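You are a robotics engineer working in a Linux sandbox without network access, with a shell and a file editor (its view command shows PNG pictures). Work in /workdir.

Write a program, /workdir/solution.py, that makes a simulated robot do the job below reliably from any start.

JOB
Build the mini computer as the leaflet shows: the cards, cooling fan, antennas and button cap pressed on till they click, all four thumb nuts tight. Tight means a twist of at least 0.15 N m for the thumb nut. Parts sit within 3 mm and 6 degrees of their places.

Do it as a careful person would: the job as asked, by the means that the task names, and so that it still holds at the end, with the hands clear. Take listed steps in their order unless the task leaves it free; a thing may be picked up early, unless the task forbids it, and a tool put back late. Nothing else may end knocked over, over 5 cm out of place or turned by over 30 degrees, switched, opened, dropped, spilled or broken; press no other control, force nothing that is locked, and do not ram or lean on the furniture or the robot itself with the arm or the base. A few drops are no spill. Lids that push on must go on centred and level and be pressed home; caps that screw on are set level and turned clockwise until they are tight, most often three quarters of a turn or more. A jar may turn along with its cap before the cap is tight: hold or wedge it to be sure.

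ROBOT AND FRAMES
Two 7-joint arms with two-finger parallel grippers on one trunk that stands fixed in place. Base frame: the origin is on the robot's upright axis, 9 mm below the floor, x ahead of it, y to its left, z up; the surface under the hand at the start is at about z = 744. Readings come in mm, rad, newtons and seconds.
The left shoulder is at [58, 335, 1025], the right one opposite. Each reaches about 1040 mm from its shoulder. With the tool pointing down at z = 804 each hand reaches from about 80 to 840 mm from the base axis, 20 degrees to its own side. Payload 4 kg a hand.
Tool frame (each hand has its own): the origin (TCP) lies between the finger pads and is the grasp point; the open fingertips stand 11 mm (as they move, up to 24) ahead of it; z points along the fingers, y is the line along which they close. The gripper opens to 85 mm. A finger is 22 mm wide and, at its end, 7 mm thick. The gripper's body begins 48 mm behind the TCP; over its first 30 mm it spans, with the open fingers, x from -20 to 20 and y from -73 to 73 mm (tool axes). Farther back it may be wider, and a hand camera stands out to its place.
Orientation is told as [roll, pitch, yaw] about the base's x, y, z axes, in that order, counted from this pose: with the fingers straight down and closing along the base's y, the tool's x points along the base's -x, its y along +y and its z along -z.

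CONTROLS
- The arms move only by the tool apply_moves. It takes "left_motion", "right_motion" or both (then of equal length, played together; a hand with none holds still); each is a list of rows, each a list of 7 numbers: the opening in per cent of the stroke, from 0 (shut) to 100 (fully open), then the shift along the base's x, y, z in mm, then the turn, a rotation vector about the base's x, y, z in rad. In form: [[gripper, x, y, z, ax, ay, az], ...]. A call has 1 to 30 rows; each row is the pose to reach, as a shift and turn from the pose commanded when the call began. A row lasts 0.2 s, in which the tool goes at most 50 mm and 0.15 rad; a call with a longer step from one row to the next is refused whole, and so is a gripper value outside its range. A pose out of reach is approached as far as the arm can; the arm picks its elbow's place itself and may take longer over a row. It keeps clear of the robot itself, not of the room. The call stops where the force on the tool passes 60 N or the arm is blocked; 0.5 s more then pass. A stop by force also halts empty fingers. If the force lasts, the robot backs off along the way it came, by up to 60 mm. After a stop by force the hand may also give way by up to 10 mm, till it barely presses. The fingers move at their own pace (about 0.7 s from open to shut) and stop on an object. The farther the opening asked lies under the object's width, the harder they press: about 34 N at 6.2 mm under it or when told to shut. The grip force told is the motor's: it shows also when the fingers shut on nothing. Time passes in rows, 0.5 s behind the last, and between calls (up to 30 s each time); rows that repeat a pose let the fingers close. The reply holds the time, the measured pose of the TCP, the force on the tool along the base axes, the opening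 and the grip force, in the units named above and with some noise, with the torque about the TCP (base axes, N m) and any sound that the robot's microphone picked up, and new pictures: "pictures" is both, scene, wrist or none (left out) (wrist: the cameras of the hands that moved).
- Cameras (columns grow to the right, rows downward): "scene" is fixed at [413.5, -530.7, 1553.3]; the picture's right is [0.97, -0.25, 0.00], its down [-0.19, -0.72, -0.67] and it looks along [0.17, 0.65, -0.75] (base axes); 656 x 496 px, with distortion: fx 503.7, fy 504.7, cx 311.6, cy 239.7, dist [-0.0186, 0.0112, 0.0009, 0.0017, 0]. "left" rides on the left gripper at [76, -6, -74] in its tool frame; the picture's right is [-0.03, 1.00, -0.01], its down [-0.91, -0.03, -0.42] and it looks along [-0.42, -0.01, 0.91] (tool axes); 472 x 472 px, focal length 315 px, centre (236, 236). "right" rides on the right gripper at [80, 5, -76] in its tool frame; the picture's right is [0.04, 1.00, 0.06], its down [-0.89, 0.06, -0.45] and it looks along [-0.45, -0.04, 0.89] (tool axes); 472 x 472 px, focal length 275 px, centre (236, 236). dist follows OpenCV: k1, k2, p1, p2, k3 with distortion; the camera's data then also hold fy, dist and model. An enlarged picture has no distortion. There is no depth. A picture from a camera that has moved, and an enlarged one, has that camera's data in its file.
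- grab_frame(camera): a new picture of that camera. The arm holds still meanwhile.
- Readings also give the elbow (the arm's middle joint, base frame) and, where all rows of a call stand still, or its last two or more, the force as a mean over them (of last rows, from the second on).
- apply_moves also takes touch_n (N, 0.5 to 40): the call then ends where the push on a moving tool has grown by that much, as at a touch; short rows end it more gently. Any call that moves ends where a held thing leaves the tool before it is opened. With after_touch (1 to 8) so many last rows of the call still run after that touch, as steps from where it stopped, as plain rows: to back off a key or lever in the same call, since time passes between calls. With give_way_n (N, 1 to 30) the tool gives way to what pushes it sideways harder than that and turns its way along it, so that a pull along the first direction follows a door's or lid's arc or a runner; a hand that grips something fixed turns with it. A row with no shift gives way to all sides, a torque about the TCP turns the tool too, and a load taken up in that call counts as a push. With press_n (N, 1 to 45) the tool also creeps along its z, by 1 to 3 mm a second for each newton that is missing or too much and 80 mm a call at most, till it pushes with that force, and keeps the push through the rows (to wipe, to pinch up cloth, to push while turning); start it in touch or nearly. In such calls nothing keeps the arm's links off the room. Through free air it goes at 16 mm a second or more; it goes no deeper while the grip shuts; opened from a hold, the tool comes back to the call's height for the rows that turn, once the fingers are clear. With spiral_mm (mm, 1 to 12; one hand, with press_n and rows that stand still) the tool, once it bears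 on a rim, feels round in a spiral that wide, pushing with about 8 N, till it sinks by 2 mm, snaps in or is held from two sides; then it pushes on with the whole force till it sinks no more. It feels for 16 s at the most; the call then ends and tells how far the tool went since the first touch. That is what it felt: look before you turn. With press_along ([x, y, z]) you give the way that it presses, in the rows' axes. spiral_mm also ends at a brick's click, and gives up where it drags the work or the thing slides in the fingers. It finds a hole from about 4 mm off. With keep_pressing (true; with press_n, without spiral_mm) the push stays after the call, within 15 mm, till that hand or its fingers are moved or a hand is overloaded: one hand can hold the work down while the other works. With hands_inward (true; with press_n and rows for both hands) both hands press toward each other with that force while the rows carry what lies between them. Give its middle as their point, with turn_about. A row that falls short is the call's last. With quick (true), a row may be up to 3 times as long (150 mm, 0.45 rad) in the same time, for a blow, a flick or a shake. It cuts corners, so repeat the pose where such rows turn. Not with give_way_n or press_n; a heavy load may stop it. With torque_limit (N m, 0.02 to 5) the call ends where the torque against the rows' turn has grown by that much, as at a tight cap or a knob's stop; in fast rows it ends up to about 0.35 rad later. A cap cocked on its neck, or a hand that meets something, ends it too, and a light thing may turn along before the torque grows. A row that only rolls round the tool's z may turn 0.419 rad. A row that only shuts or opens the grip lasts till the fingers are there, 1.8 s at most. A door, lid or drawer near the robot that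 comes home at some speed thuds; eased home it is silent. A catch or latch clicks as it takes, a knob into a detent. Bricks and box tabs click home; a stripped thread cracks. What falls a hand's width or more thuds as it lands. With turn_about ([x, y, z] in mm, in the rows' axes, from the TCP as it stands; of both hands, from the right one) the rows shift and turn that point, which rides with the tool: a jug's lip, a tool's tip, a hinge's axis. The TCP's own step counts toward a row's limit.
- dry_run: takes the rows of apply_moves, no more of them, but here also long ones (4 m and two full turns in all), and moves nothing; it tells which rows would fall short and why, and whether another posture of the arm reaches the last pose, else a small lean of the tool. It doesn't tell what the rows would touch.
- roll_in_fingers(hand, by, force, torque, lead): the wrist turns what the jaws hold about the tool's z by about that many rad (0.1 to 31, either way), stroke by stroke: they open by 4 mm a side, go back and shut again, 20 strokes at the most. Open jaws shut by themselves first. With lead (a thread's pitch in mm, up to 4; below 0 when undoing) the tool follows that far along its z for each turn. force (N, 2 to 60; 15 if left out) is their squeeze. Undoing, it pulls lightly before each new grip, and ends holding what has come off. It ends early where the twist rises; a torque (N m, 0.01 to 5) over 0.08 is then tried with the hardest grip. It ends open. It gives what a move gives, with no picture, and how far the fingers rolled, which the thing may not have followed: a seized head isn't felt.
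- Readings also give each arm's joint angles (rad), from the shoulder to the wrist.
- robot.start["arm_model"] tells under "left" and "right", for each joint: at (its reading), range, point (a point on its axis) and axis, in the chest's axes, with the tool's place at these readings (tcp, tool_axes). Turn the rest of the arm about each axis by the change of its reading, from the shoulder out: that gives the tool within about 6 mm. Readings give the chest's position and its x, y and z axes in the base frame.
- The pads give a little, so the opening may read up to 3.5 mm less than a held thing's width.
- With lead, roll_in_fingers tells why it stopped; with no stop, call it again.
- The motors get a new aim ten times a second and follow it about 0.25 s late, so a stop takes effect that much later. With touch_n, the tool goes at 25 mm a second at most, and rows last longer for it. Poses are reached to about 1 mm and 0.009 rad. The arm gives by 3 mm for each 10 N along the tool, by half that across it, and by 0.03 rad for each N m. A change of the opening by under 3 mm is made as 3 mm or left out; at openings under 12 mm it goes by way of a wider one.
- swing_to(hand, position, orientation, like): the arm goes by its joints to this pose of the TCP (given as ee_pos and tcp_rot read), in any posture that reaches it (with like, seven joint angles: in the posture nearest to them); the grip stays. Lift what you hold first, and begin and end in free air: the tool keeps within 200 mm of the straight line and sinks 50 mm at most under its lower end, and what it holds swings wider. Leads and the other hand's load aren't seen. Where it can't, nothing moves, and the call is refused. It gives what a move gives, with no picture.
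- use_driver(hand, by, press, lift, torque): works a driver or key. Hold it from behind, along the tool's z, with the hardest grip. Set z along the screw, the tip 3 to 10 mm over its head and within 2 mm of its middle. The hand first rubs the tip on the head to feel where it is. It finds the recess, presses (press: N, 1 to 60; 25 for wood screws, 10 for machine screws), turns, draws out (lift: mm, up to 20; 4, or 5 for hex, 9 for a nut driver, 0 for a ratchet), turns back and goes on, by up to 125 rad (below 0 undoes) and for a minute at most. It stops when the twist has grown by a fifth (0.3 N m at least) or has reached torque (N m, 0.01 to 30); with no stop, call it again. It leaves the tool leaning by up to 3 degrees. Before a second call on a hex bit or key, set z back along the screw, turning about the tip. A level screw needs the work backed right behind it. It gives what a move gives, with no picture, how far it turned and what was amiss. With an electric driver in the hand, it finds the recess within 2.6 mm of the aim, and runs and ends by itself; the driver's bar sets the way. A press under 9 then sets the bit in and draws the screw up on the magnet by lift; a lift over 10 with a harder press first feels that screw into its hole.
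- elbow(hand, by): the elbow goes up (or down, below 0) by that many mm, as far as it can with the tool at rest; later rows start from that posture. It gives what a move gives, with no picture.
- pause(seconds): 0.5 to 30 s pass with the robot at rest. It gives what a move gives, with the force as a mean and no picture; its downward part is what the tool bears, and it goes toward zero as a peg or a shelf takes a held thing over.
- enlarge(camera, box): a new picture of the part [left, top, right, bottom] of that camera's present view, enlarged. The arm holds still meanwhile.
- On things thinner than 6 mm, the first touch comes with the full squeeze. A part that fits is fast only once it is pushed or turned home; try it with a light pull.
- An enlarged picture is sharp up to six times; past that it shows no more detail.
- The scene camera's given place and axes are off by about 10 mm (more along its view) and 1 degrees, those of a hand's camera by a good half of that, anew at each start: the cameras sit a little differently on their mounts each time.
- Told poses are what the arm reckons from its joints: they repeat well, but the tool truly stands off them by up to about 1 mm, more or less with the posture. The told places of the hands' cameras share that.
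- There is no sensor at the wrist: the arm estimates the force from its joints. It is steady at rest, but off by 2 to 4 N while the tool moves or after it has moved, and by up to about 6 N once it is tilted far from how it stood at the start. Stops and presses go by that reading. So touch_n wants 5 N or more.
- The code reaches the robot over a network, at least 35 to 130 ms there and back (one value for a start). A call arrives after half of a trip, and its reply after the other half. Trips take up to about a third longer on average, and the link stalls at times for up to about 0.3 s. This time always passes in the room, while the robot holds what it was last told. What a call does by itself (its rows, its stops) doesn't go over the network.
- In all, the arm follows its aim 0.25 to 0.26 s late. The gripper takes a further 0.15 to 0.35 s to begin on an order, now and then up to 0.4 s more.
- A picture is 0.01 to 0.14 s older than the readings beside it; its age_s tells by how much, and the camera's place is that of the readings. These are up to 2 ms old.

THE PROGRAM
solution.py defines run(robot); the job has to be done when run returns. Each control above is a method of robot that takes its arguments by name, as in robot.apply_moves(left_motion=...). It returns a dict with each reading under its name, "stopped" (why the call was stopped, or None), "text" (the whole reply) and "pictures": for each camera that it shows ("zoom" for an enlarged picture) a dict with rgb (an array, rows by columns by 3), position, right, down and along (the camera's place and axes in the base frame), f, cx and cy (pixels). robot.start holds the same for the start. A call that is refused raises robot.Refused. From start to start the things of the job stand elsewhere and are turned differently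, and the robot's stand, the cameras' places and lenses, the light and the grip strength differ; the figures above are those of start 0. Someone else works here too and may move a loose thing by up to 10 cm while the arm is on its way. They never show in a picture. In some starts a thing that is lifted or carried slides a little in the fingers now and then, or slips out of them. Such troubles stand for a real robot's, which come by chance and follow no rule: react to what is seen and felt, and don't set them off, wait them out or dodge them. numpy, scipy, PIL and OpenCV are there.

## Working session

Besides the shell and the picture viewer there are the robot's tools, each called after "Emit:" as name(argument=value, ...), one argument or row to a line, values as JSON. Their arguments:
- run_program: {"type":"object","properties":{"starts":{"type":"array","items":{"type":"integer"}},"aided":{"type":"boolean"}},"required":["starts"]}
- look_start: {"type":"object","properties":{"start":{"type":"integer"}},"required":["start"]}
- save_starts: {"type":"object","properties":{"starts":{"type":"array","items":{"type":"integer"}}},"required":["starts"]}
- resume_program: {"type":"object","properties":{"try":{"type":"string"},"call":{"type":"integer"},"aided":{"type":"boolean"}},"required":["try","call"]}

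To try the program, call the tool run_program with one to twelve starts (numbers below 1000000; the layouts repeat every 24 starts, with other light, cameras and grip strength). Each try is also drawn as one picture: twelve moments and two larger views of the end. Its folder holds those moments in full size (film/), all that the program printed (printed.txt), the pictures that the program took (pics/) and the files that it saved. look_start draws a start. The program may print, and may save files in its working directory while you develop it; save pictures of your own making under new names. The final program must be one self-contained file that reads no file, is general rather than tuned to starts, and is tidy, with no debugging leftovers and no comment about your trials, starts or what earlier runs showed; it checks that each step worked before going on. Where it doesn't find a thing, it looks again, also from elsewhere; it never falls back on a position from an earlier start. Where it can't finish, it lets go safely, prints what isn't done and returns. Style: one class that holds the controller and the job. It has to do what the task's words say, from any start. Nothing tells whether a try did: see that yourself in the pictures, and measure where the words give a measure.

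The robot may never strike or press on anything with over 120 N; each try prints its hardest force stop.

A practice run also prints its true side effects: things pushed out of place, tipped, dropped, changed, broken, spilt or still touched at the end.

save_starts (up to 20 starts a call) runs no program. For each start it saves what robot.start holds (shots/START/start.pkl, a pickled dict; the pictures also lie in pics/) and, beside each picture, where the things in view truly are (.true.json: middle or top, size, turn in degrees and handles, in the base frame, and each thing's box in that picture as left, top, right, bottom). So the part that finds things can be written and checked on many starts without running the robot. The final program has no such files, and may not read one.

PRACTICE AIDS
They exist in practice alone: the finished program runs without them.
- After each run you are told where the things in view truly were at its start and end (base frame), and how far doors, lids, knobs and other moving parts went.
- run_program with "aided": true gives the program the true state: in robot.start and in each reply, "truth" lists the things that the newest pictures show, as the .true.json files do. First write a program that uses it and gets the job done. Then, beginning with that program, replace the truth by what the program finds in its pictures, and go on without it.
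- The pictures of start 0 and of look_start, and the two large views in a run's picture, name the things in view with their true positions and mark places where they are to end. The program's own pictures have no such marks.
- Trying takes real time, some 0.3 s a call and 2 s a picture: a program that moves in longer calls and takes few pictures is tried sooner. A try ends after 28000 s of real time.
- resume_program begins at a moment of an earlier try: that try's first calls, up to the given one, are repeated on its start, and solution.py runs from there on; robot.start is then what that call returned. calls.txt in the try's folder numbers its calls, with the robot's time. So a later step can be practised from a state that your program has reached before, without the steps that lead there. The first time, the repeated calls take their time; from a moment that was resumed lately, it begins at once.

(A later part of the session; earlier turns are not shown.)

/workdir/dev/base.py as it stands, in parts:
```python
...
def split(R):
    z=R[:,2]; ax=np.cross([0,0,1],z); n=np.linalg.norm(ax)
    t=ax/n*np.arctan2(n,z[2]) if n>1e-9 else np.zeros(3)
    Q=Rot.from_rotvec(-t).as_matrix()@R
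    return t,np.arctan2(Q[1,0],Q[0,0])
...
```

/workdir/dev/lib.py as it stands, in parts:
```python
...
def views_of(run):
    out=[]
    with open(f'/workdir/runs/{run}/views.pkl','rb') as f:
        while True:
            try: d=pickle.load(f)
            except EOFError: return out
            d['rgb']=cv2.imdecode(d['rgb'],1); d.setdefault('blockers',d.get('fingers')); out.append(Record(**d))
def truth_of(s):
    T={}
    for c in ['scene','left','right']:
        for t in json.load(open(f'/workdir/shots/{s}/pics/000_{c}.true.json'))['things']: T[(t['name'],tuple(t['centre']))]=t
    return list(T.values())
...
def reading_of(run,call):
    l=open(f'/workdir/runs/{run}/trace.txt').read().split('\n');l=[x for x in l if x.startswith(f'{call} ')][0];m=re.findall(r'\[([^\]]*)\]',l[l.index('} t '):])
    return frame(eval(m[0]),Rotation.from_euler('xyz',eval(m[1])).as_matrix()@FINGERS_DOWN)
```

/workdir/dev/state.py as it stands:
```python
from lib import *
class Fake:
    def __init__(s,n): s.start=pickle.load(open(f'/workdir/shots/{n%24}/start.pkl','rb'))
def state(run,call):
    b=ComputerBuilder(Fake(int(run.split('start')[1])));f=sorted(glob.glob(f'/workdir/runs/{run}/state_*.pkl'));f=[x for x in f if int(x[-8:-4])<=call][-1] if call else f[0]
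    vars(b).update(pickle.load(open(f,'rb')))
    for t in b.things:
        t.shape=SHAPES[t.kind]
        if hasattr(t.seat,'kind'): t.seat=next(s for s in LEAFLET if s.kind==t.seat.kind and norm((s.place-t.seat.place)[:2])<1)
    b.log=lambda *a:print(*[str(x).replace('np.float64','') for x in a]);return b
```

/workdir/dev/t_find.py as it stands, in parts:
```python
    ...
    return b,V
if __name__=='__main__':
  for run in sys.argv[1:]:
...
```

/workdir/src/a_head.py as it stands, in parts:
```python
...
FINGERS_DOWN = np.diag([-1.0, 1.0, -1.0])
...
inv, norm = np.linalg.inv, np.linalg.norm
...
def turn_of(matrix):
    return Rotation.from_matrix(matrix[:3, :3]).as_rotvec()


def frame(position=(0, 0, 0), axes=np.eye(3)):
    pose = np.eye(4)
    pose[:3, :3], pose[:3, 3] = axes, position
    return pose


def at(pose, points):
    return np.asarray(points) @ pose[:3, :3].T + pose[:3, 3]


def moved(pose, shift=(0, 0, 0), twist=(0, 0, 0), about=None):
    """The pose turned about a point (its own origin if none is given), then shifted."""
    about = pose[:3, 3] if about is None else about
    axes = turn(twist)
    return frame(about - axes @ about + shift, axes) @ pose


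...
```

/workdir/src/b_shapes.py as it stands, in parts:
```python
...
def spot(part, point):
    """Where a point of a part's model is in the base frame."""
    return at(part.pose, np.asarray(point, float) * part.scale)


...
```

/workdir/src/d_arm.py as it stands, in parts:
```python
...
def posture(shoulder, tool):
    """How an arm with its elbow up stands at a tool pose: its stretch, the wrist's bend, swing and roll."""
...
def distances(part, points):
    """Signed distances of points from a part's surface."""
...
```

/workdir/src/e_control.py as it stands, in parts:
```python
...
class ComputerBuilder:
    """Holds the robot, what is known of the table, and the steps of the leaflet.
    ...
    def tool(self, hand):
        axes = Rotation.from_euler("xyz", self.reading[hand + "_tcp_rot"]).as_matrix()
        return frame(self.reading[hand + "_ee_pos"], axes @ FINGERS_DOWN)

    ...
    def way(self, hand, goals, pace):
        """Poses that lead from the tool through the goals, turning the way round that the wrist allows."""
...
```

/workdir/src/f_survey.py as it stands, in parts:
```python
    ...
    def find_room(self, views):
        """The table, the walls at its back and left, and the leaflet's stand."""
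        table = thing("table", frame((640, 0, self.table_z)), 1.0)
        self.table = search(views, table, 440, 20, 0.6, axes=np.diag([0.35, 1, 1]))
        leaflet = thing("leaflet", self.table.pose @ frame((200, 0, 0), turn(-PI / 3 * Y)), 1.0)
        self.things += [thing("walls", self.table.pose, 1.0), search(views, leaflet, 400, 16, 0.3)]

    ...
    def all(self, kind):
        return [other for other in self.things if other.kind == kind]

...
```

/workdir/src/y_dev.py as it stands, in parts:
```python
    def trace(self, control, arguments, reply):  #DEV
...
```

```bash
cd /workdir && cat runs/018_start0/log.txt | cut -c1-400; echo; cat runs/019_start9/log.txt | cut -c1-300; tail -8 runs/019_start9/trace.txt | cut -c1-420; ls runs/019_start9 runs/019_start9/film
```

```text
[356 v-1] ===== thumb nut
[356 v-1] plan left 3 0.01 [462.41  -2.32 743.85] [394.55  99.   819.26] ((2.617993877991494), ([-0.,  0.,  0.])) ((2.6060292559805136), ([ 0., -0.,  0.]))
[358 v0] look thumb nut [-0.79 -0.5   0.  ] 0.0 0.73 0.97
[362 v0] gripped 22.1 21.93 34.0 [ 0.13 -0.41 -0.09]
[364 v1] hold thumb nut [-0.   -0.18  0.01] [ 0.   -0.03  0.01] 0.98 [ 0.76 -0.86  0.06] [ 0.05 -0.02  0.31] 0.97 w 22.1
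[364 v1] lookout 0.24 [25.91 25.91  0.  ]
[366 v2] work top plate [-0.29 -0.03] 0.03 0.48 0.92 230
[367 v3] mark posts [-0.19 -0.22] -0.0 1.0 26
[368 v4] hold thumb nut [ 0.   -0.07 -0.25] [ 0.   -0.   -0.04] 0.84 [ 1.06 -0.99 -0.15] [-0.01 -0.25 -1.33] 0.86 w 22.1
[371 v4] touch [ 0.14 -0.31 -0.31] [-0.8, 0.3, 4.6]
[374 v5] seated [ 0.05 -0.44 -0.53] [ 0.04 -0.06 -0.  ] 0.99
[374 v5] ===== tighten
[374 v5] brace right 39.49 [492.51 220.98 812.31] ((2.9851274672860284), ([-0.8 ,  0.07,  0.  ]))
[377 v5] apply_moves stopped in row 11 (left hand): TOUCH
[381 v6] look thumb nut [ 0.54 -0.02  0.  ] 0.0 0.68 0.93
[385 v6] roll_in_fingers fingers rolled: 16.232 | strokes: 6
[385 v6] rolled [-0.18 -1.01 -2.2 ] [1.1, -0.5, 14.4] ['stopped', 'text', 't', 'fingers rolled', 'strokes', 'truth', 'pictures']
[386 v6] roll_in_fingers fingers rolled: 15.533 | strokes: 6
[386 v6] rolled [ 0.01 -1.02 -5.  ] [1.1, -0.3, 14.4] 
[387 v6] roll_in_fingers fingers rolled: 11.711 | strokes: 6
[387 v6] rolled [-0.05 -0.97 -6.9 ] [1.2, -0.7, 14.3] 
[388 v6] roll_in_fingers fingers rolled: 1.728 | strokes: 3 | stopped: the twist at the wrist rose to the torque asked for
[388 v6] rolled [-0.89 -1.43 -6.3 ] [1.5, -0.6, 13.8] 
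[390 v7] work top plate [ 0.42 -1.14] 0.23 0.39 1.0 304
[391 v8] seated [-0.57  0.44 -1.41] [0.16 0.07 0.  ] 0.93
[393 v8] ===== thumb nut
[393 v8] plan right 2 0.05 [ 547.77 -121.36  743.85] [337.09 199.28 819.26] ((-2.617993877991495), ([-0., -0.,  0.])) ((-2.101843297162615), ([ 0., -0.,  0.]))
[396 v9] look thumb nut [-0.36 -0.18  0.  ] -0.0 0.76 0.98
[400 v9] gripped 21.8 21.93 34.2 [-0.26 -0.35  0.41]
[402 v10] hold thumb nut [ 0.04 -0.13 -0.1 ] [ 0.   -0.01  0.49] 0.95 [ 1.15 -1.1  -0.15] [0.01 0.06 1.19] 0.95 w 21.8
[402 v10] lookout 0.28 [36.64  0.   70.  ]
[404 v11] work top plate [-0.19  0.67] -0.06 0.6 1.0 381
[405 v12] mark posts [0.18 0.25] -0.0 0.96 26
[406 v13] hold thumb nut [ 0.   -0.03 -0.32] [-0.    0.02 -0.26] 0.73 [ 1.36 -0.88 -0.31] [  0.     0.08 -11.79] 0.74 w 21.8
[409 v13] touch [-0.26  0.44 -0.15] [1.1, -0.3, 2.0]
[412 v14] seated [-0.58  0.16 -0.86] [-0.03 -0.13  0.  ] 0.99
[412 v14] ===== tighten
[412 v14] brace left 34.58 [492.63 220.69 812.31] ((-2.3305235411694256), ([ 0.59,  0.54, -0.  ]))
[415 v14] apply_moves stopped in row 11 (right hand): TOUCH
[419 v15] look thumb nut [-0.33  0.18  0.  ] -0.0 0.67 0.95
[423 v15] roll_in_fingers fingers rolled: 16.581 | strokes: 6
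[423 v15] rolled [ 0.08 -0.29 -2.1 ] [-2.2, -1.5, 13.2] ['stopped', 'text', 't', 'fingers rolled', 'strokes', 'truth', 'pictures']
[424 v15] roll_in_fingers fingers rolled: 15.708 | strokes: 6
[424 v15] rolled [ 0.29 -0.58 -3.8 ] [-2.1, -0.7, 14.4] 
[425 v15] roll_in_fingers fingers rolled: 13.23 | strokes: 8 | stopped: the twist at the wrist rose to the torque asked for
[425 v15] rolled [ 0.55  0.58 -4.4 ] [-1.1, -0.3, 14.5] 
[427 v16] work top plate [0.46 0.78] 0.01 0.71 1.0 311
[428 v17] seated [ 0.38  0.61 -0.57] [ 0.   -0.16  0.  ] 1.0

[19 v7] main board [([367.0, 104.0], (0.34), (0.45))]
[19 v7] top plate [([869.0, 214.0], (0.26), (0.28)), ([607.0, -59.0], (0.16), (0.16))]
[19 v7] base plate [([606.0, -52.0], (0.41), (0.55)), ([256.0, 343.0], (0.18), (0.25)), ([275.0, 145.0], (0.14), (0.24))]
[24 v9] apply_moves the left upper arm leant on something, up to 83 N | hardest press of base, trunk or arm so far: 83 N | stops so far: 1 | stopped in row 14 (left hand): the arm was blocked (upper arm on something outside); the commanded pose is now the measured one
[25 v9] apply_moves hardest press of base, trunk or arm so far: 83 N | stops so far: 1
[26 v9] apply_moves hardest press of base, trunk or arm so far: 83 N | stops so far: 1
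[27 v9] apply_moves hardest press of base, trunk or arm so far: 83 N | stops so far: 1
[28 v10] look base plate [1.35 3.52 0.  ] 1.05 0.45 0.51
[29 v10] apply_moves hardest press of base, trunk or arm so far: 83 N | stops so far: 1
[30 v10] apply_moves hardest press of base, trunk or arm so far: 83 N | stops so far: 1 | stopped in row 6 (right hand): TOUCH
[30 v10] TROUBLE the fingers met something beside the base plate
[31 v10] apply_moves hardest press of base, trunk or arm so far: 83 N | stops so far: 1
[32 v10] apply_moves hardest press of base, trunk or arm so far: 83 N | stops so far: 1
[33 v10] apply_moves hardest press of base, trunk or arm so far: 83 N | stops so far: 1
[34 v10] apply_moves hardest press of base, trunk or arm so far: 83 N | stops so far: 1
[35 v10] apply_moves hardest press of base, trunk or arm so far: 83 N | stops so far: 1
[36 v11] look main board [ 0.66 -4.58  0.  ] 0.02 0.44 0.46
[36 v11] TROUBLE the main board isn't where it was
[37 v11] apply_moves hardest press of base, trunk or arm so far: 83 N | stops so far: 1
[38 v11] apply_moves hardest press of base, trunk or arm so far: 83 N | stops so far: 1
31 apply_moves right {'right_motion': 9} t 85.6 [574.6, -134.1, 905.4] [0.0, -0.004, 2.777] F [-0.1, 1.1, -0.2] T [-0.09, -0.11, -0.06] w 14.8 0.0 q [0.394, 0.686, 0.059, 1.328, -0.044, 1.131, -0.693] [309.1, -233.2, 1350.1] ['hardest press of base, trunk or arm so far: 83 N', 'stops so far: 1']
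32 apply_moves right {'right_motion': 2} t 87.3 [574.6, -134.1, 905.3] [0.0, -0.004, 2.777] F [-0.2, 1.0, -0.2] T [-0.09, -0.12, -0.06] w 85.2 0.0 q [0.394, 0.688, 0.059, 1.328, -0.044, 1.131, -0.693] [309.0, -232.1, 1350.2] ['hardest press of base, trunk or arm so far: 83 N', 'stops so far: 1']
33 apply_moves right {'right_motion': 15} t 90.9 [349.9, -559.8, 1040.5] [0.0, -0.002, 2.642] F [0.0, 2.2, 1.0] T [-0.28, -0.01, 0.09] w 85.2 0.0 q [-0.389, 0.164, 0.339, 1.705, -0.056, 1.285, 0.239] [123.0, -361.8, 1439.9] ['hardest press of base, trunk or arm so far: 83 N', 'stops so far: 1']
34 apply_moves left {'left_motion': 11} t 93.7 [343.9, 159.8, 824.8] [0.002, 0.003, 3.07] F [0.3, -0.4, 0.2] T [0.19, -0.04, 0.13] w 85.2 0.0 q [0.187, 0.478, -0.461, 2.185, 0.398, 0.555, -0.873] [248.9, 300.0, 1399.9] ['hardest press of base, trunk or arm so far: 83 N', 'stops so far: 1']
35 apply_moves left {'left_motion': 2} t 95.6 [344.0, 159.8, 825.0] [0.002, 0.003, 3.07] F [0.4, -0.5, 0.3] T [0.21, -0.02, 0.14] w 30.4 0.1 q [0.187, 0.478, -0.461, 2.185, 0.398, 0.555, -0.871] [249.0, 301.0, 1399.9] ['hardest press of base, trunk or arm so far: 83 N', 'stops so far: 1']
36 enlarge left {'camera': 'left', 'box': [30, 0, 472, 442]} t 95.6 [344.0, 159.8, 825.0] [0.002, 0.003, 3.07] F [0.4, -0.5, 0.3] T [0.21, -0.02, 0.14] w 30.4 0.1 q [0.187, 0.478, -0.461, 2.185, 0.398, 0.555, -0.871] [249.0, 301.0, 1399.9] 
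37 apply_moves left {'left_motion': 10} t 98.3 [344.2, 159.6, 905.5] [0.002, 0.003, 3.07] F [0.7, 0.1, 1.0] T [0.27, 0.01, 0.09] w 30.4 0.1 q [0.044, 0.311, -0.611, 2.072, 0.241, 0.824, -0.726] [185.0, 330.9, 1427.1] ['hardest press of base, trunk or arm so far: 83 N', 'stops so far: 1']
38 apply_moves left {'left_motion': 2} t 100.1 [344.1, 159.6, 905.5] [0.002, 0.003, 3.07] F [0.8, 0.1, 0.9] T [0.27, 0.02, 0.08] w 84.8 0.1 q [0.044, 0.311, -0.611, 2.072, 0.241, 0.824, -0.726] [185.0, 330.9, 1427.1] ['hardest press of base, trunk or arm so far: 83 N', 'stops so far: 1']
runs/019_start9:
calls.txt
film
film.png
log.txt
pics
printed.txt
solution.py
trace.txt
views.pkl

runs/019_start9/film:
00_0s.png
01_5s.png
02_12s.png
03_19s.png
04_26s.png
05_32s.png
06_71s.png
07_78s.png
08_86s.png
09_91s.png
10_98s.png
11_100s.png
```

```bash
cd /workdir && sed -n 17,26p runs/019_start9/trace.txt | cut -c1-290; sed -n 22,25p runs/019_start9/calls.txt | cut -c1-600; cat runs/019_start9/printed.txt
```

```text
17 grab_frame left {'camera': 'left'} t 29.4 [668.8, 367.9, 1063.0] [-0.08, 0.588, -3.109] F [1.4, 0.2, 0.8] T [-0.05, 0.05, 0.0] w 85.2 0.1 q [-0.113, 0.347, -0.133, 1.555, 0.23, 0.667, -0.194] [201.0, 352.0, 1421.0] 
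18 apply_moves left {'left_motion': 8} t 31.6 [454.4, 365.1, 1070.2] [-0.101, 0.346, -3.04] F [0.5, 0.5, -0.1] T [0.09, -0.18, 0.08] w 85.2 0.0 q [-0.124, -0.017, -0.138, 1.862, 0.166, 0.969, -0.204] [51.0, 334.0, 1445.1] 
19 grab_frame left {'camera': 'left'} t 31.6 [454.4, 365.1, 1070.2] [-0.101, 0.346, -3.04] F [0.5, 0.5, -0.1] T [0.09, -0.18, 0.08] w 85.2 0.0 q [-0.124, -0.017, -0.138, 1.862, 0.166, 0.969, -0.204] [51.0, 334.0, 1445.1] 
20 apply_moves left {'left_motion': 24} t 64.3 [419.7, 21.4, 966.4] [0.409, 0.136, 0.782] F [0.2, 0.1, 1.2] T [0.07, -0.06, 0.17] w 85.2 0.0 q [0.36, 0.885, -0.738, 1.023, 0.353, 1.789, 1.401] [364.8, 222.8, 1293.9] 
21 enlarge left {'camera': 'left', 'box': [146, 106, 322, 282]} t 64.3 [419.7, 21.4, 966.4] [0.409, 0.136, 0.782] F [0.2, 0.1, 1.2] T [0.07, -0.06, 0.17] w 85.2 0.0 q [0.36, 0.885, -0.738, 1.023, 0.353, 1.789, 1.401] [364.8, 222.8, 1293.9] 
22 apply_moves left {'left_motion': 9} t 66.7 [323.0, 60.3, 898.8] [0.052, -0.211, 0.618] F [0.8, -0.6, 0.7] T [0.14, 0.04, 0.06] w 85.2 0.2 q [0.44, 0.496, -0.735, 1.915, 0.62, 1.037, 1.019] [240.9, 253.1, 1397.1] 
23 enlarge left {'camera': 'left', 'box': [123, 83, 349, 309]} t 66.7 [323.0, 60.3, 898.8] [0.052, -0.211, 0.618] F [0.8, -0.6, 0.7] T [0.14, 0.04, 0.06] w 85.2 0.2 q [0.44, 0.496, -0.735, 1.915, 0.62, 1.037, 1.019] [240.9, 253.1, 1397.1] 
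24 apply_moves left {'left_motion': 18} t 70.7 [393.3, 175.4, 875.1] [0.22, 0.573, 1.735] F [0.1, -1.1, 2.1] T [0.39, -0.13, -0.02] w 85.2 0.2 q [-0.674, 0.717, -0.918, 2.044, -0.089, 0.682, 1.419] [269.0, 506.1, 1345.0] ['the left upper arm leant on something, up to 83 N', 'hardest press 
25 apply_moves left {'left_motion': 17} t 74.8 [386.0, 399.0, 1040.3] [0.0, -0.002, -2.992] F [0.6, -1.8, -0.3] T [0.38, 0.02, 0.04] w 85.2 0.1 q [-0.609, 0.101, -0.436, 1.784, 0.044, 1.267, 0.012] [88.9, 357.9, 1443.9] ['hardest press of base, trunk or arm so far: 83 N', 'stops so far: 1'
26 apply_moves right {'right_motion': 15} t 78.3 [557.6, -131.4, 859.1] [0.002, -0.004, 2.759] F [0.7, 1.6, -0.6] T [-0.33, 0.03, 0.09] w 85.2 0.0 q [0.41, 0.712, 0.059, 1.447, -0.049, 0.988, -0.721] [315.0, -225.0, 1343.2] ['hardest press of base, trunk or arm so far: 83 N', 'stops so far
22 66.7 s apply_moves
23 66.7 s enlarge
24 70.7 s apply_moves
25 74.8 s apply_moves
Stopped: stopped in row 14 (left hand): the arm was blocked (upper arm on something outside); the commanded pose is now the measured one.  Not done: main board, processor, memory stick.
```

View /workdir/runs/019_start9/film.png

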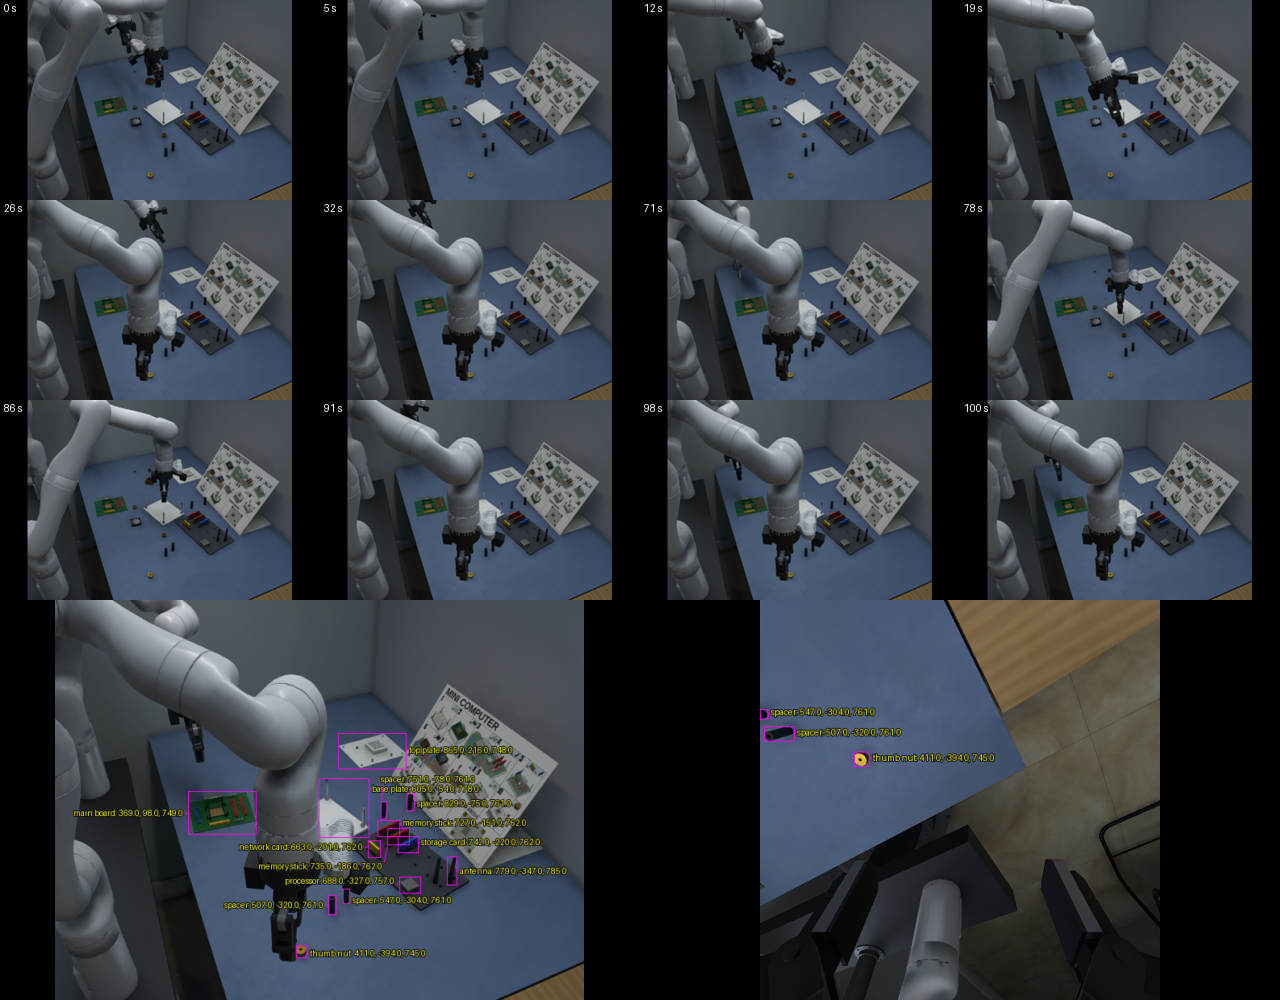

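```bash
cd /workdir/dev && cat > t.py <<'E'
from state import *
V=views_of('019_start9')[:8]
b=ComputerBuilder(Fake(9));b.find_room(V[:6])
print(b.table.pose)
w=b.all('walls')[0]
print(distances(w,np.array([[269,506,1345],[58,335,1025],[51,334,1445]])))
print(b.shoulder, b.robot.start['left_elbow'], distances(w,np.array([b.robot.start['left_elbow']])))
print(b.robot.start['arm_model']['left'])
for s in range(24):
    st=Fake(s).start
    T=truth_of(s)
    print(s,st['left_elbow'],st['left_ee_pos'],st['left_joint angles'],[ (t['name'],t['centre'],t.get('turn')) for t in T if 'leaf' in t['name'] or 'table' in t['name']])
E
python3 t.py; ls /workdir/dev
```

```text
[[  1.     -0.005   0.    644.816]
 [  0.005   1.      0.    -29.28 ]
 [  0.      0.      1.    736.   ]
 [  0.      0.      0.      1.   ]]
[ 62.975 232.99  233.957]
{'left': array([  58.7,  335.2, 1024.7]), 'right': array([  59.3, -335.3, 1024.7])} [264.2, 383.8, 1389.0] [185.151]
{'at': [-0.22323, 0.53512, -0.82973, 1.45822, 0.4009, 1.32296, 2.50664], 'range': [[-3.05433, 3.05433], [-2.19911, 2.19911], [-3.05433, 3.05433], [0.03491, 2.53073], [-3.05433, 3.05433], [-2.04204, 2.04204], [-3.05433, 3.05433]], 'point': [[60.0, 330.0, -128.4], [58.8, 335.2, 0.0], [162.0, 365.2, 181.0], [263.7, 383.9, 364.3], [423.4, 259.0, 315.5], [506.0, 198.0, 289.5], [506.1, 198.2, 122.1]], 'axis': [[0.0, 0.0, -1.0], [-0.2213, 0.9752, 0.0], [0.4974, 0.1129, 0.8602], [0.4694, 0.7988, -0.3762], [0.7808, -0.5745, -0.2456], [0.5931, 0.8051, 0.0022], [0.001, 0.002, -1.0]], 'slides': [False, False, False, False, False, False, False], 'tcp': [506.3, 198.5, -20.0], 'tool_axes': [[-1.0, -0.0001, -0.001], [-0.0001, 1.0, 0.002], [0.001, 0.002, -1.0]]}
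0 [296.1, 452.1, 1350.9] [533.5, 249.7, 1003.7] [-0.443, 0.696, -1.145, 1.401, 0.632, 1.438, 2.452] []
1 [155.0, 240.1, 1424.9] [375.7, 25.1, 1050.6] [0.798, 0.316, 0.044, 1.463, -0.012, 1.363, 2.389] []
2 [198.2, 312.1, 1422.0] [444.3, 118.1, 1086.5] [0.176, 0.344, -0.478, 1.351, 0.155, 1.485, 2.498] []
3 [197.9, 334.0, 1422.0] [439.0, 136.9, 1071.3] [0.019, 0.342, -0.646, 1.433, 0.206, 1.435, 2.477] []
4 [161.0, 340.0, 1433.1] [425.2, 175.0, 1087.4] [-0.04, 0.25, -0.576, 1.48, 0.136, 1.452, 2.604] []
5 [275.9, 364.1, 1385.1] [517.8, 166.1, 1043.1] [-0.124, 0.557, -0.824, 1.292, 0.4, 1.461, 2.477] []
6 [211.9, 447.9, 1398.9] [471.4, 270.3, 1076.6] [-0.609, 0.487, -1.208, 1.442, 0.454, 1.518, 2.56] []
7 [157.0, 332.0, 1434.0] [425.9, 174.3, 1087.1] [0.044, 0.237, -0.463, 1.48, 0.106, 1.449, 2.634] []
8 [242.0, 395.1, 1398.1] [494.5, 226.0, 1005.3] [-0.305, 0.49, -0.834, 1.522, 0.37, 1.293, 2.571] []
9 [264.2, 383.8, 1389.0] [506.1, 198.5, 1004.9] [-0.223, 0.536, -0.829, 1.459, 0.401, 1.323, 2.506] []
10 [225.0, 274.9, 1407.9] [454.4, 70.1, 1034.4] [0.354, 0.431, -0.353, 1.375, 0.148, 1.361, 2.433] []
11 [179.0, 331.9, 1429.1] [434.0, 153.5, 1080.5] [0.035, 0.293, -0.557, 1.447, 0.155, 1.445, 2.548] []
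12 [204.0, 296.9, 1418.9] [448.5, 100.7, 1080.2] [0.262, 0.365, -0.408, 1.33, 0.147, 1.473, 2.484] []
13 [289.9, 263.0, 1370.8] [539.2, 71.7, 1075.1] [0.309, 0.611, -0.4, 0.958, 0.227, 1.609, 2.508] []
14 [217.1, 325.8, 1414.9] [444.3, 120.0, 1039.9] [0.068, 0.391, -0.634, 1.471, 0.234, 1.358, 2.429] []
15 [217.1, 282.0, 1412.1] [452.6, 79.3, 1057.4] [0.333, 0.405, -0.361, 1.339, 0.141, 1.422, 2.456] []
16 [158.8, 321.9, 1434.0] [430.0, 163.6, 1101.7] [0.143, 0.244, -0.368, 1.415, 0.087, 1.499, 2.634] []
17 [273.0, 365.0, 1385.9] [517.0, 170.1, 1032.5] [-0.131, 0.55, -0.806, 1.33, 0.391, 1.419, 2.484] []
18 [277.8, 341.1, 1384.0] [522.6, 149.6, 1025.3] [-0.021, 0.555, -0.686, 1.299, 0.344, 1.405, 2.496] []
19 [260.1, 376.0, 1391.9] [505.5, 199.8, 996.7] [-0.194, 0.518, -0.759, 1.482, 0.363, 1.285, 2.539] []
20 [244.0, 391.0, 1397.9] [497.4, 219.4, 1016.1] [-0.283, 0.489, -0.831, 1.484, 0.365, 1.328, 2.566] []
21 [267.1, 348.1, 1391.0] [517.3, 165.3, 1028.8] [-0.054, 0.524, -0.675, 1.332, 0.325, 1.395, 2.531] []
22 [152.9, 347.0, 1435.1] [420.0, 186.0, 1088.3] [-0.112, 0.236, -0.63, 1.503, 0.14, 1.45, 2.62] []
23 [256.2, 407.0, 1388.8] [498.5, 216.8, 1019.1] [-0.337, 0.536, -0.962, 1.466, 0.442, 1.367, 2.494] []
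ba0.py
base.py
build.sh
dims.py
lib.py
m_drag.py
m_drops.py
m_exp.py
m_resume.py
m_survey.py
m_torque.py
mont.py
ortho0.py
resume.sh
show.py
state.py
sub.py
t.py
t_cal.py
t_find.py
t_table.py
util.py
```

```bash
cd /workdir/dev && cat > t_ik.py <<'E'
from state import *
def parse(run):
    out=[]
    for l in open(f'/workdir/runs/{run}/trace.txt'):
        w=l.split(); m=re.findall(r'\[([^\]]*)\]',l[l.index('} t '):])
        out.append(Record(n=int(w[0]),c=w[1],hand=w[2],tool=frame(eval(m[0]),Rotation.from_euler('xyz',eval(m[1])).as_matrix()@FINGERS_DOWN),q=np.array(eval(m[4])),e=np.array(eval(m[5])),args=l[l.index('{'):l.index('} t ')+1]))
    return out
if __name__=='__main__':
  for run in ['015_start2','015_start3','015_start8','015_start21','011_start0','019_start4','019_start11','019_start16']:
    b=ComputerBuilder(Fake(int(run.split('start')[1])));T=parse(run)
    b.find_room(views_of(run)[:6]);w=b.all('walls')[0]
    d=np.array([norm(t.e-posture(b.shoulder[t.hand],t.tool).elbow) for t in T])
    print(run,len(T),'wall y at x=200',spot(b.table,(-440,600,0)).round(),np.percentile(d,[50,90,100]).round(),'after elbow',[(round(d[i-1]),round(d[i])) for i,t in enumerate(T) if t.c=='elbow'],'least',distances(w,np.array([t.e for t in T])).min().round())
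E
python3 t_ik.py
```

```text
015_start2 158 wall y at x=200 [173. 569. 736.] [ 21.  82. 166.] after elbow [(166, 39)] least 192.0
015_start3 152 wall y at x=200 [207. 647. 736.] [ 32. 152. 222.] after elbow [(168, 81), (166, 39), (222, 159), (112, 64), (177, 168), (123, 24), (155, 156), (114, 67), (177, 169), (170, 51)] least 138.0
015_start8 129 wall y at x=200 [183. 602. 736.] [ 24.  73. 125.] after elbow [(117, 9), (125, 44)] least 170.0
015_start21 136 wall y at x=200 [355. 636. 736.] [ 60. 158. 298.] after elbow [(124, 27), (113, 110), (110, 110), (139, 27), (167, 159), (167, 146), (174, 152), (127, 21), (298, 162), (116, 60), (158, 158), (118, 62), (157, 157), (172, 62)] least 144.0
011_start0 345 wall y at x=200 [ 87. 769. 736.] [ 28.  77. 147.] after elbow [(138, 15), (147, 62)] least 352.0
019_start4 54 wall y at x=200 [208. 731. 736.] [ 26.  77. 119.] after elbow [(119, 47)] least 231.0
019_start11 55 wall y at x=200 [128. 580. 736.] [ 42.  66. 126.] after elbow [(126, 63), (113, 53), (115, 34)] least 189.0
019_start16 54 wall y at x=200 [198. 632. 736.] [ 17.  63. 204.] after elbow [(138, 38), (204, 56)] least 223.0
```

```bash
cd /workdir/dev && cat > t_ik2.py <<'E'
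from t_ik import *
def fk(m,chest,q):
    T=np.eye(4);P=[];A=[]
    for p,a,d in zip(np.add(m['point'],chest),np.array(m['axis']),q-np.array(m['at'])):
        P.append(at(T,p));A.append(T[:3,:3]@a)
        T=T@moved(np.eye(4),twist=a*d,about=p)
    return np.array(P),np.array(A),T@frame(np.add(m['tcp'],chest),Rotation.from_matrix(np.array(m['tool_axes']).T).as_matrix())
def sim(m,chest,q,poses,W=np.ones(7),k=0,q0=0):
    q=q.copy()
    for g in poses:
        for it in range(2):
            P,A,T=fk(m,chest,q);J=np.r_[np.cross(A,T[:3,3]-P).T/1000,A.T]
            e=np.r_[(g-T)[:3,3]/1000,turn_of(g@inv(T))]
            Jp=(W[:,None]*J.T)@inv((J*W)@J.T+1e-5*np.eye(6))
            q+=Jp@e+(np.eye(7)-Jp@J)@(k*(q0-q))
    return q,fk(m,chest,q)[0][3]
if __name__=='__main__':
  for run in ['019_start9','019_start4','015_start21']:
    b=ComputerBuilder(Fake(int(run.split('start')[1])));T=parse(run);last={};st=b.robot.start
    for t in T[:54]:
        p=last.get(t.hand);last[t.hand]=t
        if p and t.c=='apply_moves' and norm(t.q-p.q)>.3:
            b.reading={t.hand+'_tcp_rot':Rotation.from_matrix(p.tool[:3,:3]@FINGERS_DOWN).as_euler('xyz'),t.hand+'_ee_pos':p.tool[:3,3],t.hand+'_joint angles':p.q}
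            q,e=sim(st['arm_model'][t.hand],st['chest position'],p.q,b.way(t.hand,[t.tool],20))
            print(t.n,t.hand,t.args,(e-t.e).round(),'ideal',(posture(b.shoulder[t.hand],t.tool).elbow-t.e).round(),t.q.round(2),(q-t.q).round(2))
E
python3 t_ik2.py | cut -c1-220
```

```text
5 right {'right_motion': 9} [-0. -2. -0.] ideal [-11.  24.   1.] [ 0.22  0.43 -0.21  1.46  0.24  0.7  -0.19] [-0.01  0.   -0.01 -0.    0.01 -0.   -0.01]
7 right {'right_motion': 9} [ 0. -1. -0.] ideal [ 0.  2. -0.] [-0.01  0.35 -0.    1.54  0.25  0.74 -0.24] [-0.01 -0.   -0.01 -0.    0.   -0.   -0.  ]
9 right {'right_motion': 8} [ 1. -0. -1.] ideal [ 1. -0. -1.] [-0.02 -0.    0.03  1.86  0.26  1.01 -0.33] [-0.01  0.   -0.01 -0.   -0.    0.    0.  ]
11 right {'right_motion': 8} [-0.  1. -1.] ideal [-11. -14.   0.] [-0.38  0.16  0.35  1.71 -0.06  1.28  0.24] [ 0.  0.  0.  0.  0. -0. -0.]
12 left {'left_motion': 9} [ 0.  1. -0.] ideal [ -4. -10.  -0.] [-0.02  0.07 -0.4   1.78 -0.09  0.95  0.13] [-0.01  0.   -0.01 -0.    0.   -0.   -0.  ]
14 left {'left_motion': 9} [ 0.  2. -0.] ideal [-12. -27.   1.] [ 0.18  0.43 -0.23  1.46  0.26  0.67 -0.2 ] [-0.01  0.   -0.02 -0.    0.01  0.   -0.01]
16 left {'left_motion': 9} [ 0. -3. -0.] ideal [ -0. -16.  -0.] [-0.11  0.35 -0.13  1.56  0.23  0.67 -0.19] [ 0.02 -0.    0.03 -0.   -0.02 -0.    0.02]
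18 left {'left_motion': 8} [0. 0. 0.] ideal [0. 1. 0.] [-0.12 -0.02 -0.14  1.86  0.17  0.97 -0.2 ] [-0.01  0.   -0.01  0.    0.    0.   -0.  ]
20 left {'left_motion': 24} [-1. -1.  1.] ideal [-71. -72.  27.] [ 0.36  0.88 -0.74  1.02  0.35  1.79  1.4 ] [ 0.   -0.    0.01 -0.   -0.01  0.    0.01]
22 left {'left_motion': 9} [ 0. -0. -0.] ideal [-92. -51.  16.] [ 0.44  0.5  -0.74  1.92  0.62  1.04  1.02] [-0.  0. -0. -0.  0.  0. -0.]
24 left {'left_motion': 18} [ 0.  6. -4.] ideal [  -7. -164.   48.] [-0.67  0.72 -0.92  2.04 -0.09  0.68  1.42] [-0.01  0.02 -0.03 -0.    0.04 -0.   -0.04]
25 left {'left_motion': 17} [ 0.  1. -0.] ideal [  3. -16.   0.] [-0.61  0.1  -0.44  1.78  0.04  1.27  0.01] [-0.01  0.   -0.02 -0.    0.    0.   -0.  ]
26 right {'right_motion': 15} [-1.  1. -0.] ideal [ 1. -6. -2.] [ 0.41  0.71  0.06  1.45 -0.05  0.99 -0.72] [ 0.  0.  0. -0. -0.  0.  0.]
33 right {'right_motion': 15} [-0. -0. -0.] ideal [-11. -14.   0.] [-0.39  0.16  0.34  1.7  -0.06  1.28  0.24] [-0. -0. -0. -0.  0.  0. -0.]
34 left {'left_motion': 11} [ 2.  4. -1.] ideal [-40. -57.   7.] [ 0.19  0.48 -0.46  2.18  0.4   0.56 -0.87] [-0.02  0.01 -0.03 -0.    0.02  0.01 -0.02]
37 left {'left_motion': 10} [-1. -2. -0.] ideal [-36. -51.   5.] [ 0.04  0.31 -0.61  2.07  0.24  0.82 -0.73] [ 0.02 -0.    0.02 -0.   -0.01 -0.    0.01]
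5 right {'right_motion': 8} [ 0.  0. -0.] ideal [-7. 19.  0.] [ 0.22  0.43 -0.15  1.4   0.1   0.79 -0.05] [-0.  0. -0. -0.  0.  0. -0.]
7 right {'right_motion': 9} [ 0. -1. -0.] ideal [ 0. -4. -0.] [-0.    0.36  0.05  1.48  0.13  0.84 -0.11] [-0. -0. -0. -0.  0. -0. -0.]
9 right {'right_motion': 8} [ 0. -0. -1.] ideal [ 0. -1. -1.] [-0.01  0.01  0.1   1.81  0.18  1.08 -0.23] [-0.  0. -0. -0.  0.  0. -0.]
11 right {'right_motion': 7} [-0.  1.  0.] ideal [-13. -15.   1.] [-0.36  0.17  0.38  1.7  -0.06  1.29  0.25] [ 0. -0.  0. -0.  0. -0. -0.]
12 left {'left_motion': 9} [-0. -0. -1.] ideal [-3. -8. -1.] [ 0.07  0.07 -0.26  1.78 -0.18  1.    0.22] [-0.  0. -0. -0.  0. -0.  0.]
14 left {'left_motion': 9} [-0.  0. -0.] ideal [ -7. -18.   0.] [ 0.21  0.43 -0.15  1.44  0.08  0.72 -0.04] [-0. -0. -0. -0.  0.  0. -0.]
16 left {'left_motion': 12} [-0.  0. -0.] ideal [ 0. -0.  0.] [-0.28  0.39  0.02  1.49 -0.08  0.69  0.09] [-0.    0.   -0.01 -0.    0.    0.   -0.  ]
18 left {'left_motion': 8} [-1.  0.  0.] ideal [-1.  2.  0.] [-0.23  0.04  0.11  1.81  0.09  0.96 -0.12] [-0.01 -0.   -0.01 -0.    0.   -0.   -0.  ]
20 left {'left_motion': 24} [ 0. -1. -0.] ideal [-11. -75.  15.] [-0.16  0.85 -0.53  1.04  0.08  1.48  2.  ] [ 0.   -0.    0.01 -0.   -0.    0.    0.  ]
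23 left {'left_motion': 9} [-0. -0. -1.] ideal [-26. -38.   2.] [ 0.35  0.56 -0.3   1.66  0.51  0.92  1.34] [ 0. -0.  0. -0. -0.  0.  0.]
25 left {'left_motion': 18} [ 0. -2. -0.] ideal [ 18. -71.  15.] [-0.46  1.02 -0.42  1.2  -0.39  1.33  1.17] [ 0.01 -0.    0.01 -0.   -0.01  0.    0.  ]
27 left {'left_motion': 14} [-1. -1. -0.] ideal [ -7. -10.  -1.] [ 0.53  0.28 -0.1   1.89  0.41  0.71  0.26] [ 0.01  0.    0.01 -0.   -0.01 -0.    0.01]
29 left {'left_motion': 18} [ 0. -0. -0.] ideal [ 1. -6.  0.] [-0.08  0.61 -0.03  1.62 -0.52  0.93 -0.15] [ 0.01  0.    0.01 -0.   -0.01  0.    0.01]
31 left {'left_motion': 14} [-0. -0. -1.] ideal [44. 45.  6.] [ 1.02  0.94  0.42  1.19  0.27  1.3  -0.98] [-0.  0.  0. -0. -0. -0. -0.]
33 left {'left_motion': 17} [-0. -0. -1.] ideal [12. 63.  5.] [ 0.72  0.34  0.63  1.77 -0.3   0.88 -1.62] [ 0.    0.    0.01 -0.   -0.    0.    0.01]
35 left {'left_motion': 7} [-0. -1. -0.] ideal [18. 68. 11.] [ 0.54  0.88  0.5   1.12 -0.38  1.38 -1.58] [ 0.    0.    0.01 -0.   -0.    0.    0.  ]
37 left {'left_motion': 15} [ 0. -0. -1.] ideal [-20.  24.   1.] [-0.19  0.17  0.56  1.71 -0.09  1.29  0.28] [ 0.  0.  0. -0. -0.  0. -0.]
38 right {'right_motion': 18} [-1. -0. -0.] ideal [-4.  3. -2.] [ 0.72  0.48 -0.01  1.48 -0.02  0.82 -1.94] [-0.  0. -0. -0. -0. -0.  0.]
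42 right {'right_motion': 13} [-1.  2.  0.] ideal [-46.  49.   7.] [ 0.47  0.73 -0.38  1.56  0.29  0.5  -0.96] [ 0.01 -0.    0.01 -0.   -0.02 -0.    0.02]
44 right {'right_motion': 7} [ 1. -1. -0.] ideal [ 31. -26.   1.] [ 1.21  0.39  0.36  2.01  0.58  0.16 -1.48] [-0.01 -0.   -0.01 -0.    0.02  0.   -0.02]
46 right {'right_motion': 16} [-0.  0. -0.] ideal [-54.  34.   6.] [ 0.74  0.81 -0.38  1.29  0.72  0.94  0.22] [ 0. -0.  0. -0. -0.  0.  0.]
48 right {'right_motion': 9} [-9. 11. -5.] ideal [ 67. -83.  17.] [ 1.18  0.65  0.63  2.12  0.85 -0.48 -0.1 ] [ 0.05  0.02  0.07  0.    0.04 -0.03 -0.06]
50 right {'right_motion': 14} [-172.  127.    9.] ideal [-100.   53.   38.] [ 0.59  0.91 -0.92  0.91  0.88  1.47  1.44] [ 0.67 -0.05  1.81  0.04  1.72 -2.82 -2.45]
53 right {'right_motion': 8} [-8.  8.  3.] ideal [-55.  56.  10.] [ 0.38  0.58 -0.49  1.77  0.6   0.33  1.59] [ 0.04 -0.01  0.07 -0.   -0.12 -0.02  0.1 ]
5 right {'right_motion': 8} [ 1. -1. -0.] ideal [-13.  31.   1.] [ 0.18  0.45 -0.26  1.39  0.29  0.78 -0.21] [-0.01  0.   -0.01 -0.    0.01  0.   -0.  ]
7 right {'right_motion': 9} [-0.  2. -0.] ideal [-0. 12. -0.] [-0.08  0.37 -0.09  1.47  0.32  0.83 -0.28] [ 0.01 -0.    0.02  0.   -0.01 -0.    0.01]
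9 right {'right_motion': 8} [1. 0. 1.] ideal [1. 1. 1.] [-0.12  0.02 -0.06  1.8   0.28  1.07 -0.31] [-0.01  0.   -0.01 -0.   -0.    0.    0.  ]
11 right {'right_motion': 7} [ 0. -1. -0.] ideal [ -7. -10.   0.] [-0.47  0.16  0.24  1.7  -0.04  1.28  0.22] [-0.  0. -0. -0.  0.  0. -0.]
12 left {'left_motion': 8} [1. 0. 0.] ideal [ -4. -11.   1.] [ 0.11  0.1  -0.28  1.7  -0.09  1.14  0.14] [-0.  0. -0. -0.  0.  0.  0.]
14 left {'left_motion': 8} [ 0.  1. -1.] ideal [ -8. -20.  -0.] [ 0.22  0.45 -0.16  1.34  0.13  0.9  -0.09] [-0.    0.   -0.01 -0.    0.01  0.   -0.  ]
16 left {'left_motion': 8} [-0.  0.  0.] ideal [-0. -5.  0.] [-0.02  0.37 -0.03  1.45  0.09  0.88 -0.08] [-0.  0. -0. -0.  0. -0. -0.]
18 left {'left_motion': 8} [1. 0. 1.] ideal [ 1. -0.  1.] [-0.    0.02 -0.03  1.77  0.1   1.16 -0.15] [-0.01  0.   -0.   -0.   -0.   -0.    0.  ]
20 left {'left_motion': 22} [-0. -1.  0.] ideal [ -8. -63.  13.] [-0.12  0.92 -0.48  0.89  0.1   1.72  1.96] [ 0.   -0.    0.01  0.   -0.01  0.    0.  ]
22 left {'left_motion': 11} [-0. -1. -1.] ideal [-27. -31.   1.] [ 0.42  0.4  -0.31  1.94  0.65  0.85  1.1 ] [ 0.01 -0.    0.01 -0.   -0.   -0.    0.  ]
24 left {'left_motion': 18} [-1.  2. -1.] ideal [ 19. -62.  11.] [-0.51  0.88 -0.34  1.43 -0.35  1.31  1.3 ] [-0.01  0.   -0.01 -0.    0.01 -0.   -0.01]
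26 left {'left_motion': 14} [ 9.  9. -0.] ideal [-5. -4.  0.] [ 0.72  0.14 -0.06  2.05  0.48  0.83  0.05] [-0.21  0.01 -0.23 -0.01  0.05  0.02 -0.05]
28 left {'left_motion': 18} [ 0. -2.  0.] ideal [-3. 19.  1.] [-0.03  0.51  0.15  1.8  -0.62  1.05  0.08] [ 0.01  0.    0.02 -0.   -0.01  0.01  0.01]
30 left {'left_motion': 15} [3. 3. 1.] ideal [56. 52.  9.] [ 1.13  0.87  0.48  1.37  0.17  1.32 -1.03] [-0.01 -0.   -0.02 -0.    0.02  0.   -0.01]
32 left {'left_motion': 17} [-0. -2.  0.] ideal [ 5. 40.  2.] [ 0.83  0.15  0.77  1.98 -0.35  0.84 -1.5 ] [ 0.01  0.    0.02  0.   -0.    0.    0.  ]
34 left {'left_motion': 10} [-1. -2. -1.] ideal [16. 69. 14.] [ 0.5   1.02  0.58  0.89 -0.48  1.75 -1.5 ] [ 0.    0.    0.02  0.   -0.01  0.    0.01]
36 left {'left_motion': 14} [-0.  0. -0.] ideal [-7. 17.  0.] [ 0.18  0.09  0.56  1.8  -0.04  1.27  0.16] [ 0. -0.  0. -0. -0.  0. -0.]
37 right {'right_motion': 15} [ 0. -1. -0.] ideal [  4. -10.  -2.] [ 0.48  0.48  0.11  1.5   0.01  0.86 -1.99] [-0.01  0.   -0.01 -0.    0.01 -0.   -0.  ]
39 right {'right_motion': 6} [-1.  2. -0.] ideal [  9. -19.  -1.] [ 0.59  0.61  0.16  1.63  0.08  0.53 -2.16] [ 0.01  0.    0.02  0.   -0.02 -0.    0.02]
41 right {'right_motion': 16} [ 2. -2.  0.] ideal [ 14. -16.  -3.] [ 0.92  1.04  0.17  1.01  0.62  1.24 -1.28] [-0.01 -0.   -0.02 -0.    0.02  0.01 -0.01]
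43 right {'right_motion': 11} [-0.  1.  0.] ideal [-8. 19. -0.] [ 0.25  0.37 -0.15  1.91  0.36  0.31 -1.14] [ 0.01 -0.    0.01  0.   -0.01 -0.    0.01]
45 right {'right_motion': 18} [ 2. -2. -1.] ideal [-31.  35.   4.] [ 0.56  1.01 -0.35  0.81  0.74  1.38  0.34] [-0.01  0.   -0.02  0.    0.02  0.   -0.01]
47 right {'right_motion': 13} [-3. 30. -4.] ideal [  2. -31.   1.] [ 0.25  0.65  0.19  2.18  0.8  -0.7   0.18] [ 0.11  0.01  0.16  0.    0.05 -0.07 -0.1 ]
49 right {'right_motion': 15} [ 2. -7.  3.] ideal [ 27. -66.  10.] [ 0.75  0.72  0.58  1.12  2.74 -1.17 -0.99] [-0.03 -0.01 -0.06 -0.    0.05  0.01 -0.03]
51 right {'right_motion': 6} [  8. -26.   7.] ideal [ 28. -78.  11.] [ 0.78  0.6   0.57  1.71  2.39 -0.5  -0.47] [-0.11 -0.03 -0.17 -0.    0.19  0.06 -0.15]
53 right {'right_motion': 11} [-0. -0.  1.] ideal [  35. -114.   35.] [ 0.76  0.95  0.82  1.17  2.47 -1.28 -1.31] [-0.   -0.   -0.    0.    0.01  0.   -0.  ]
```

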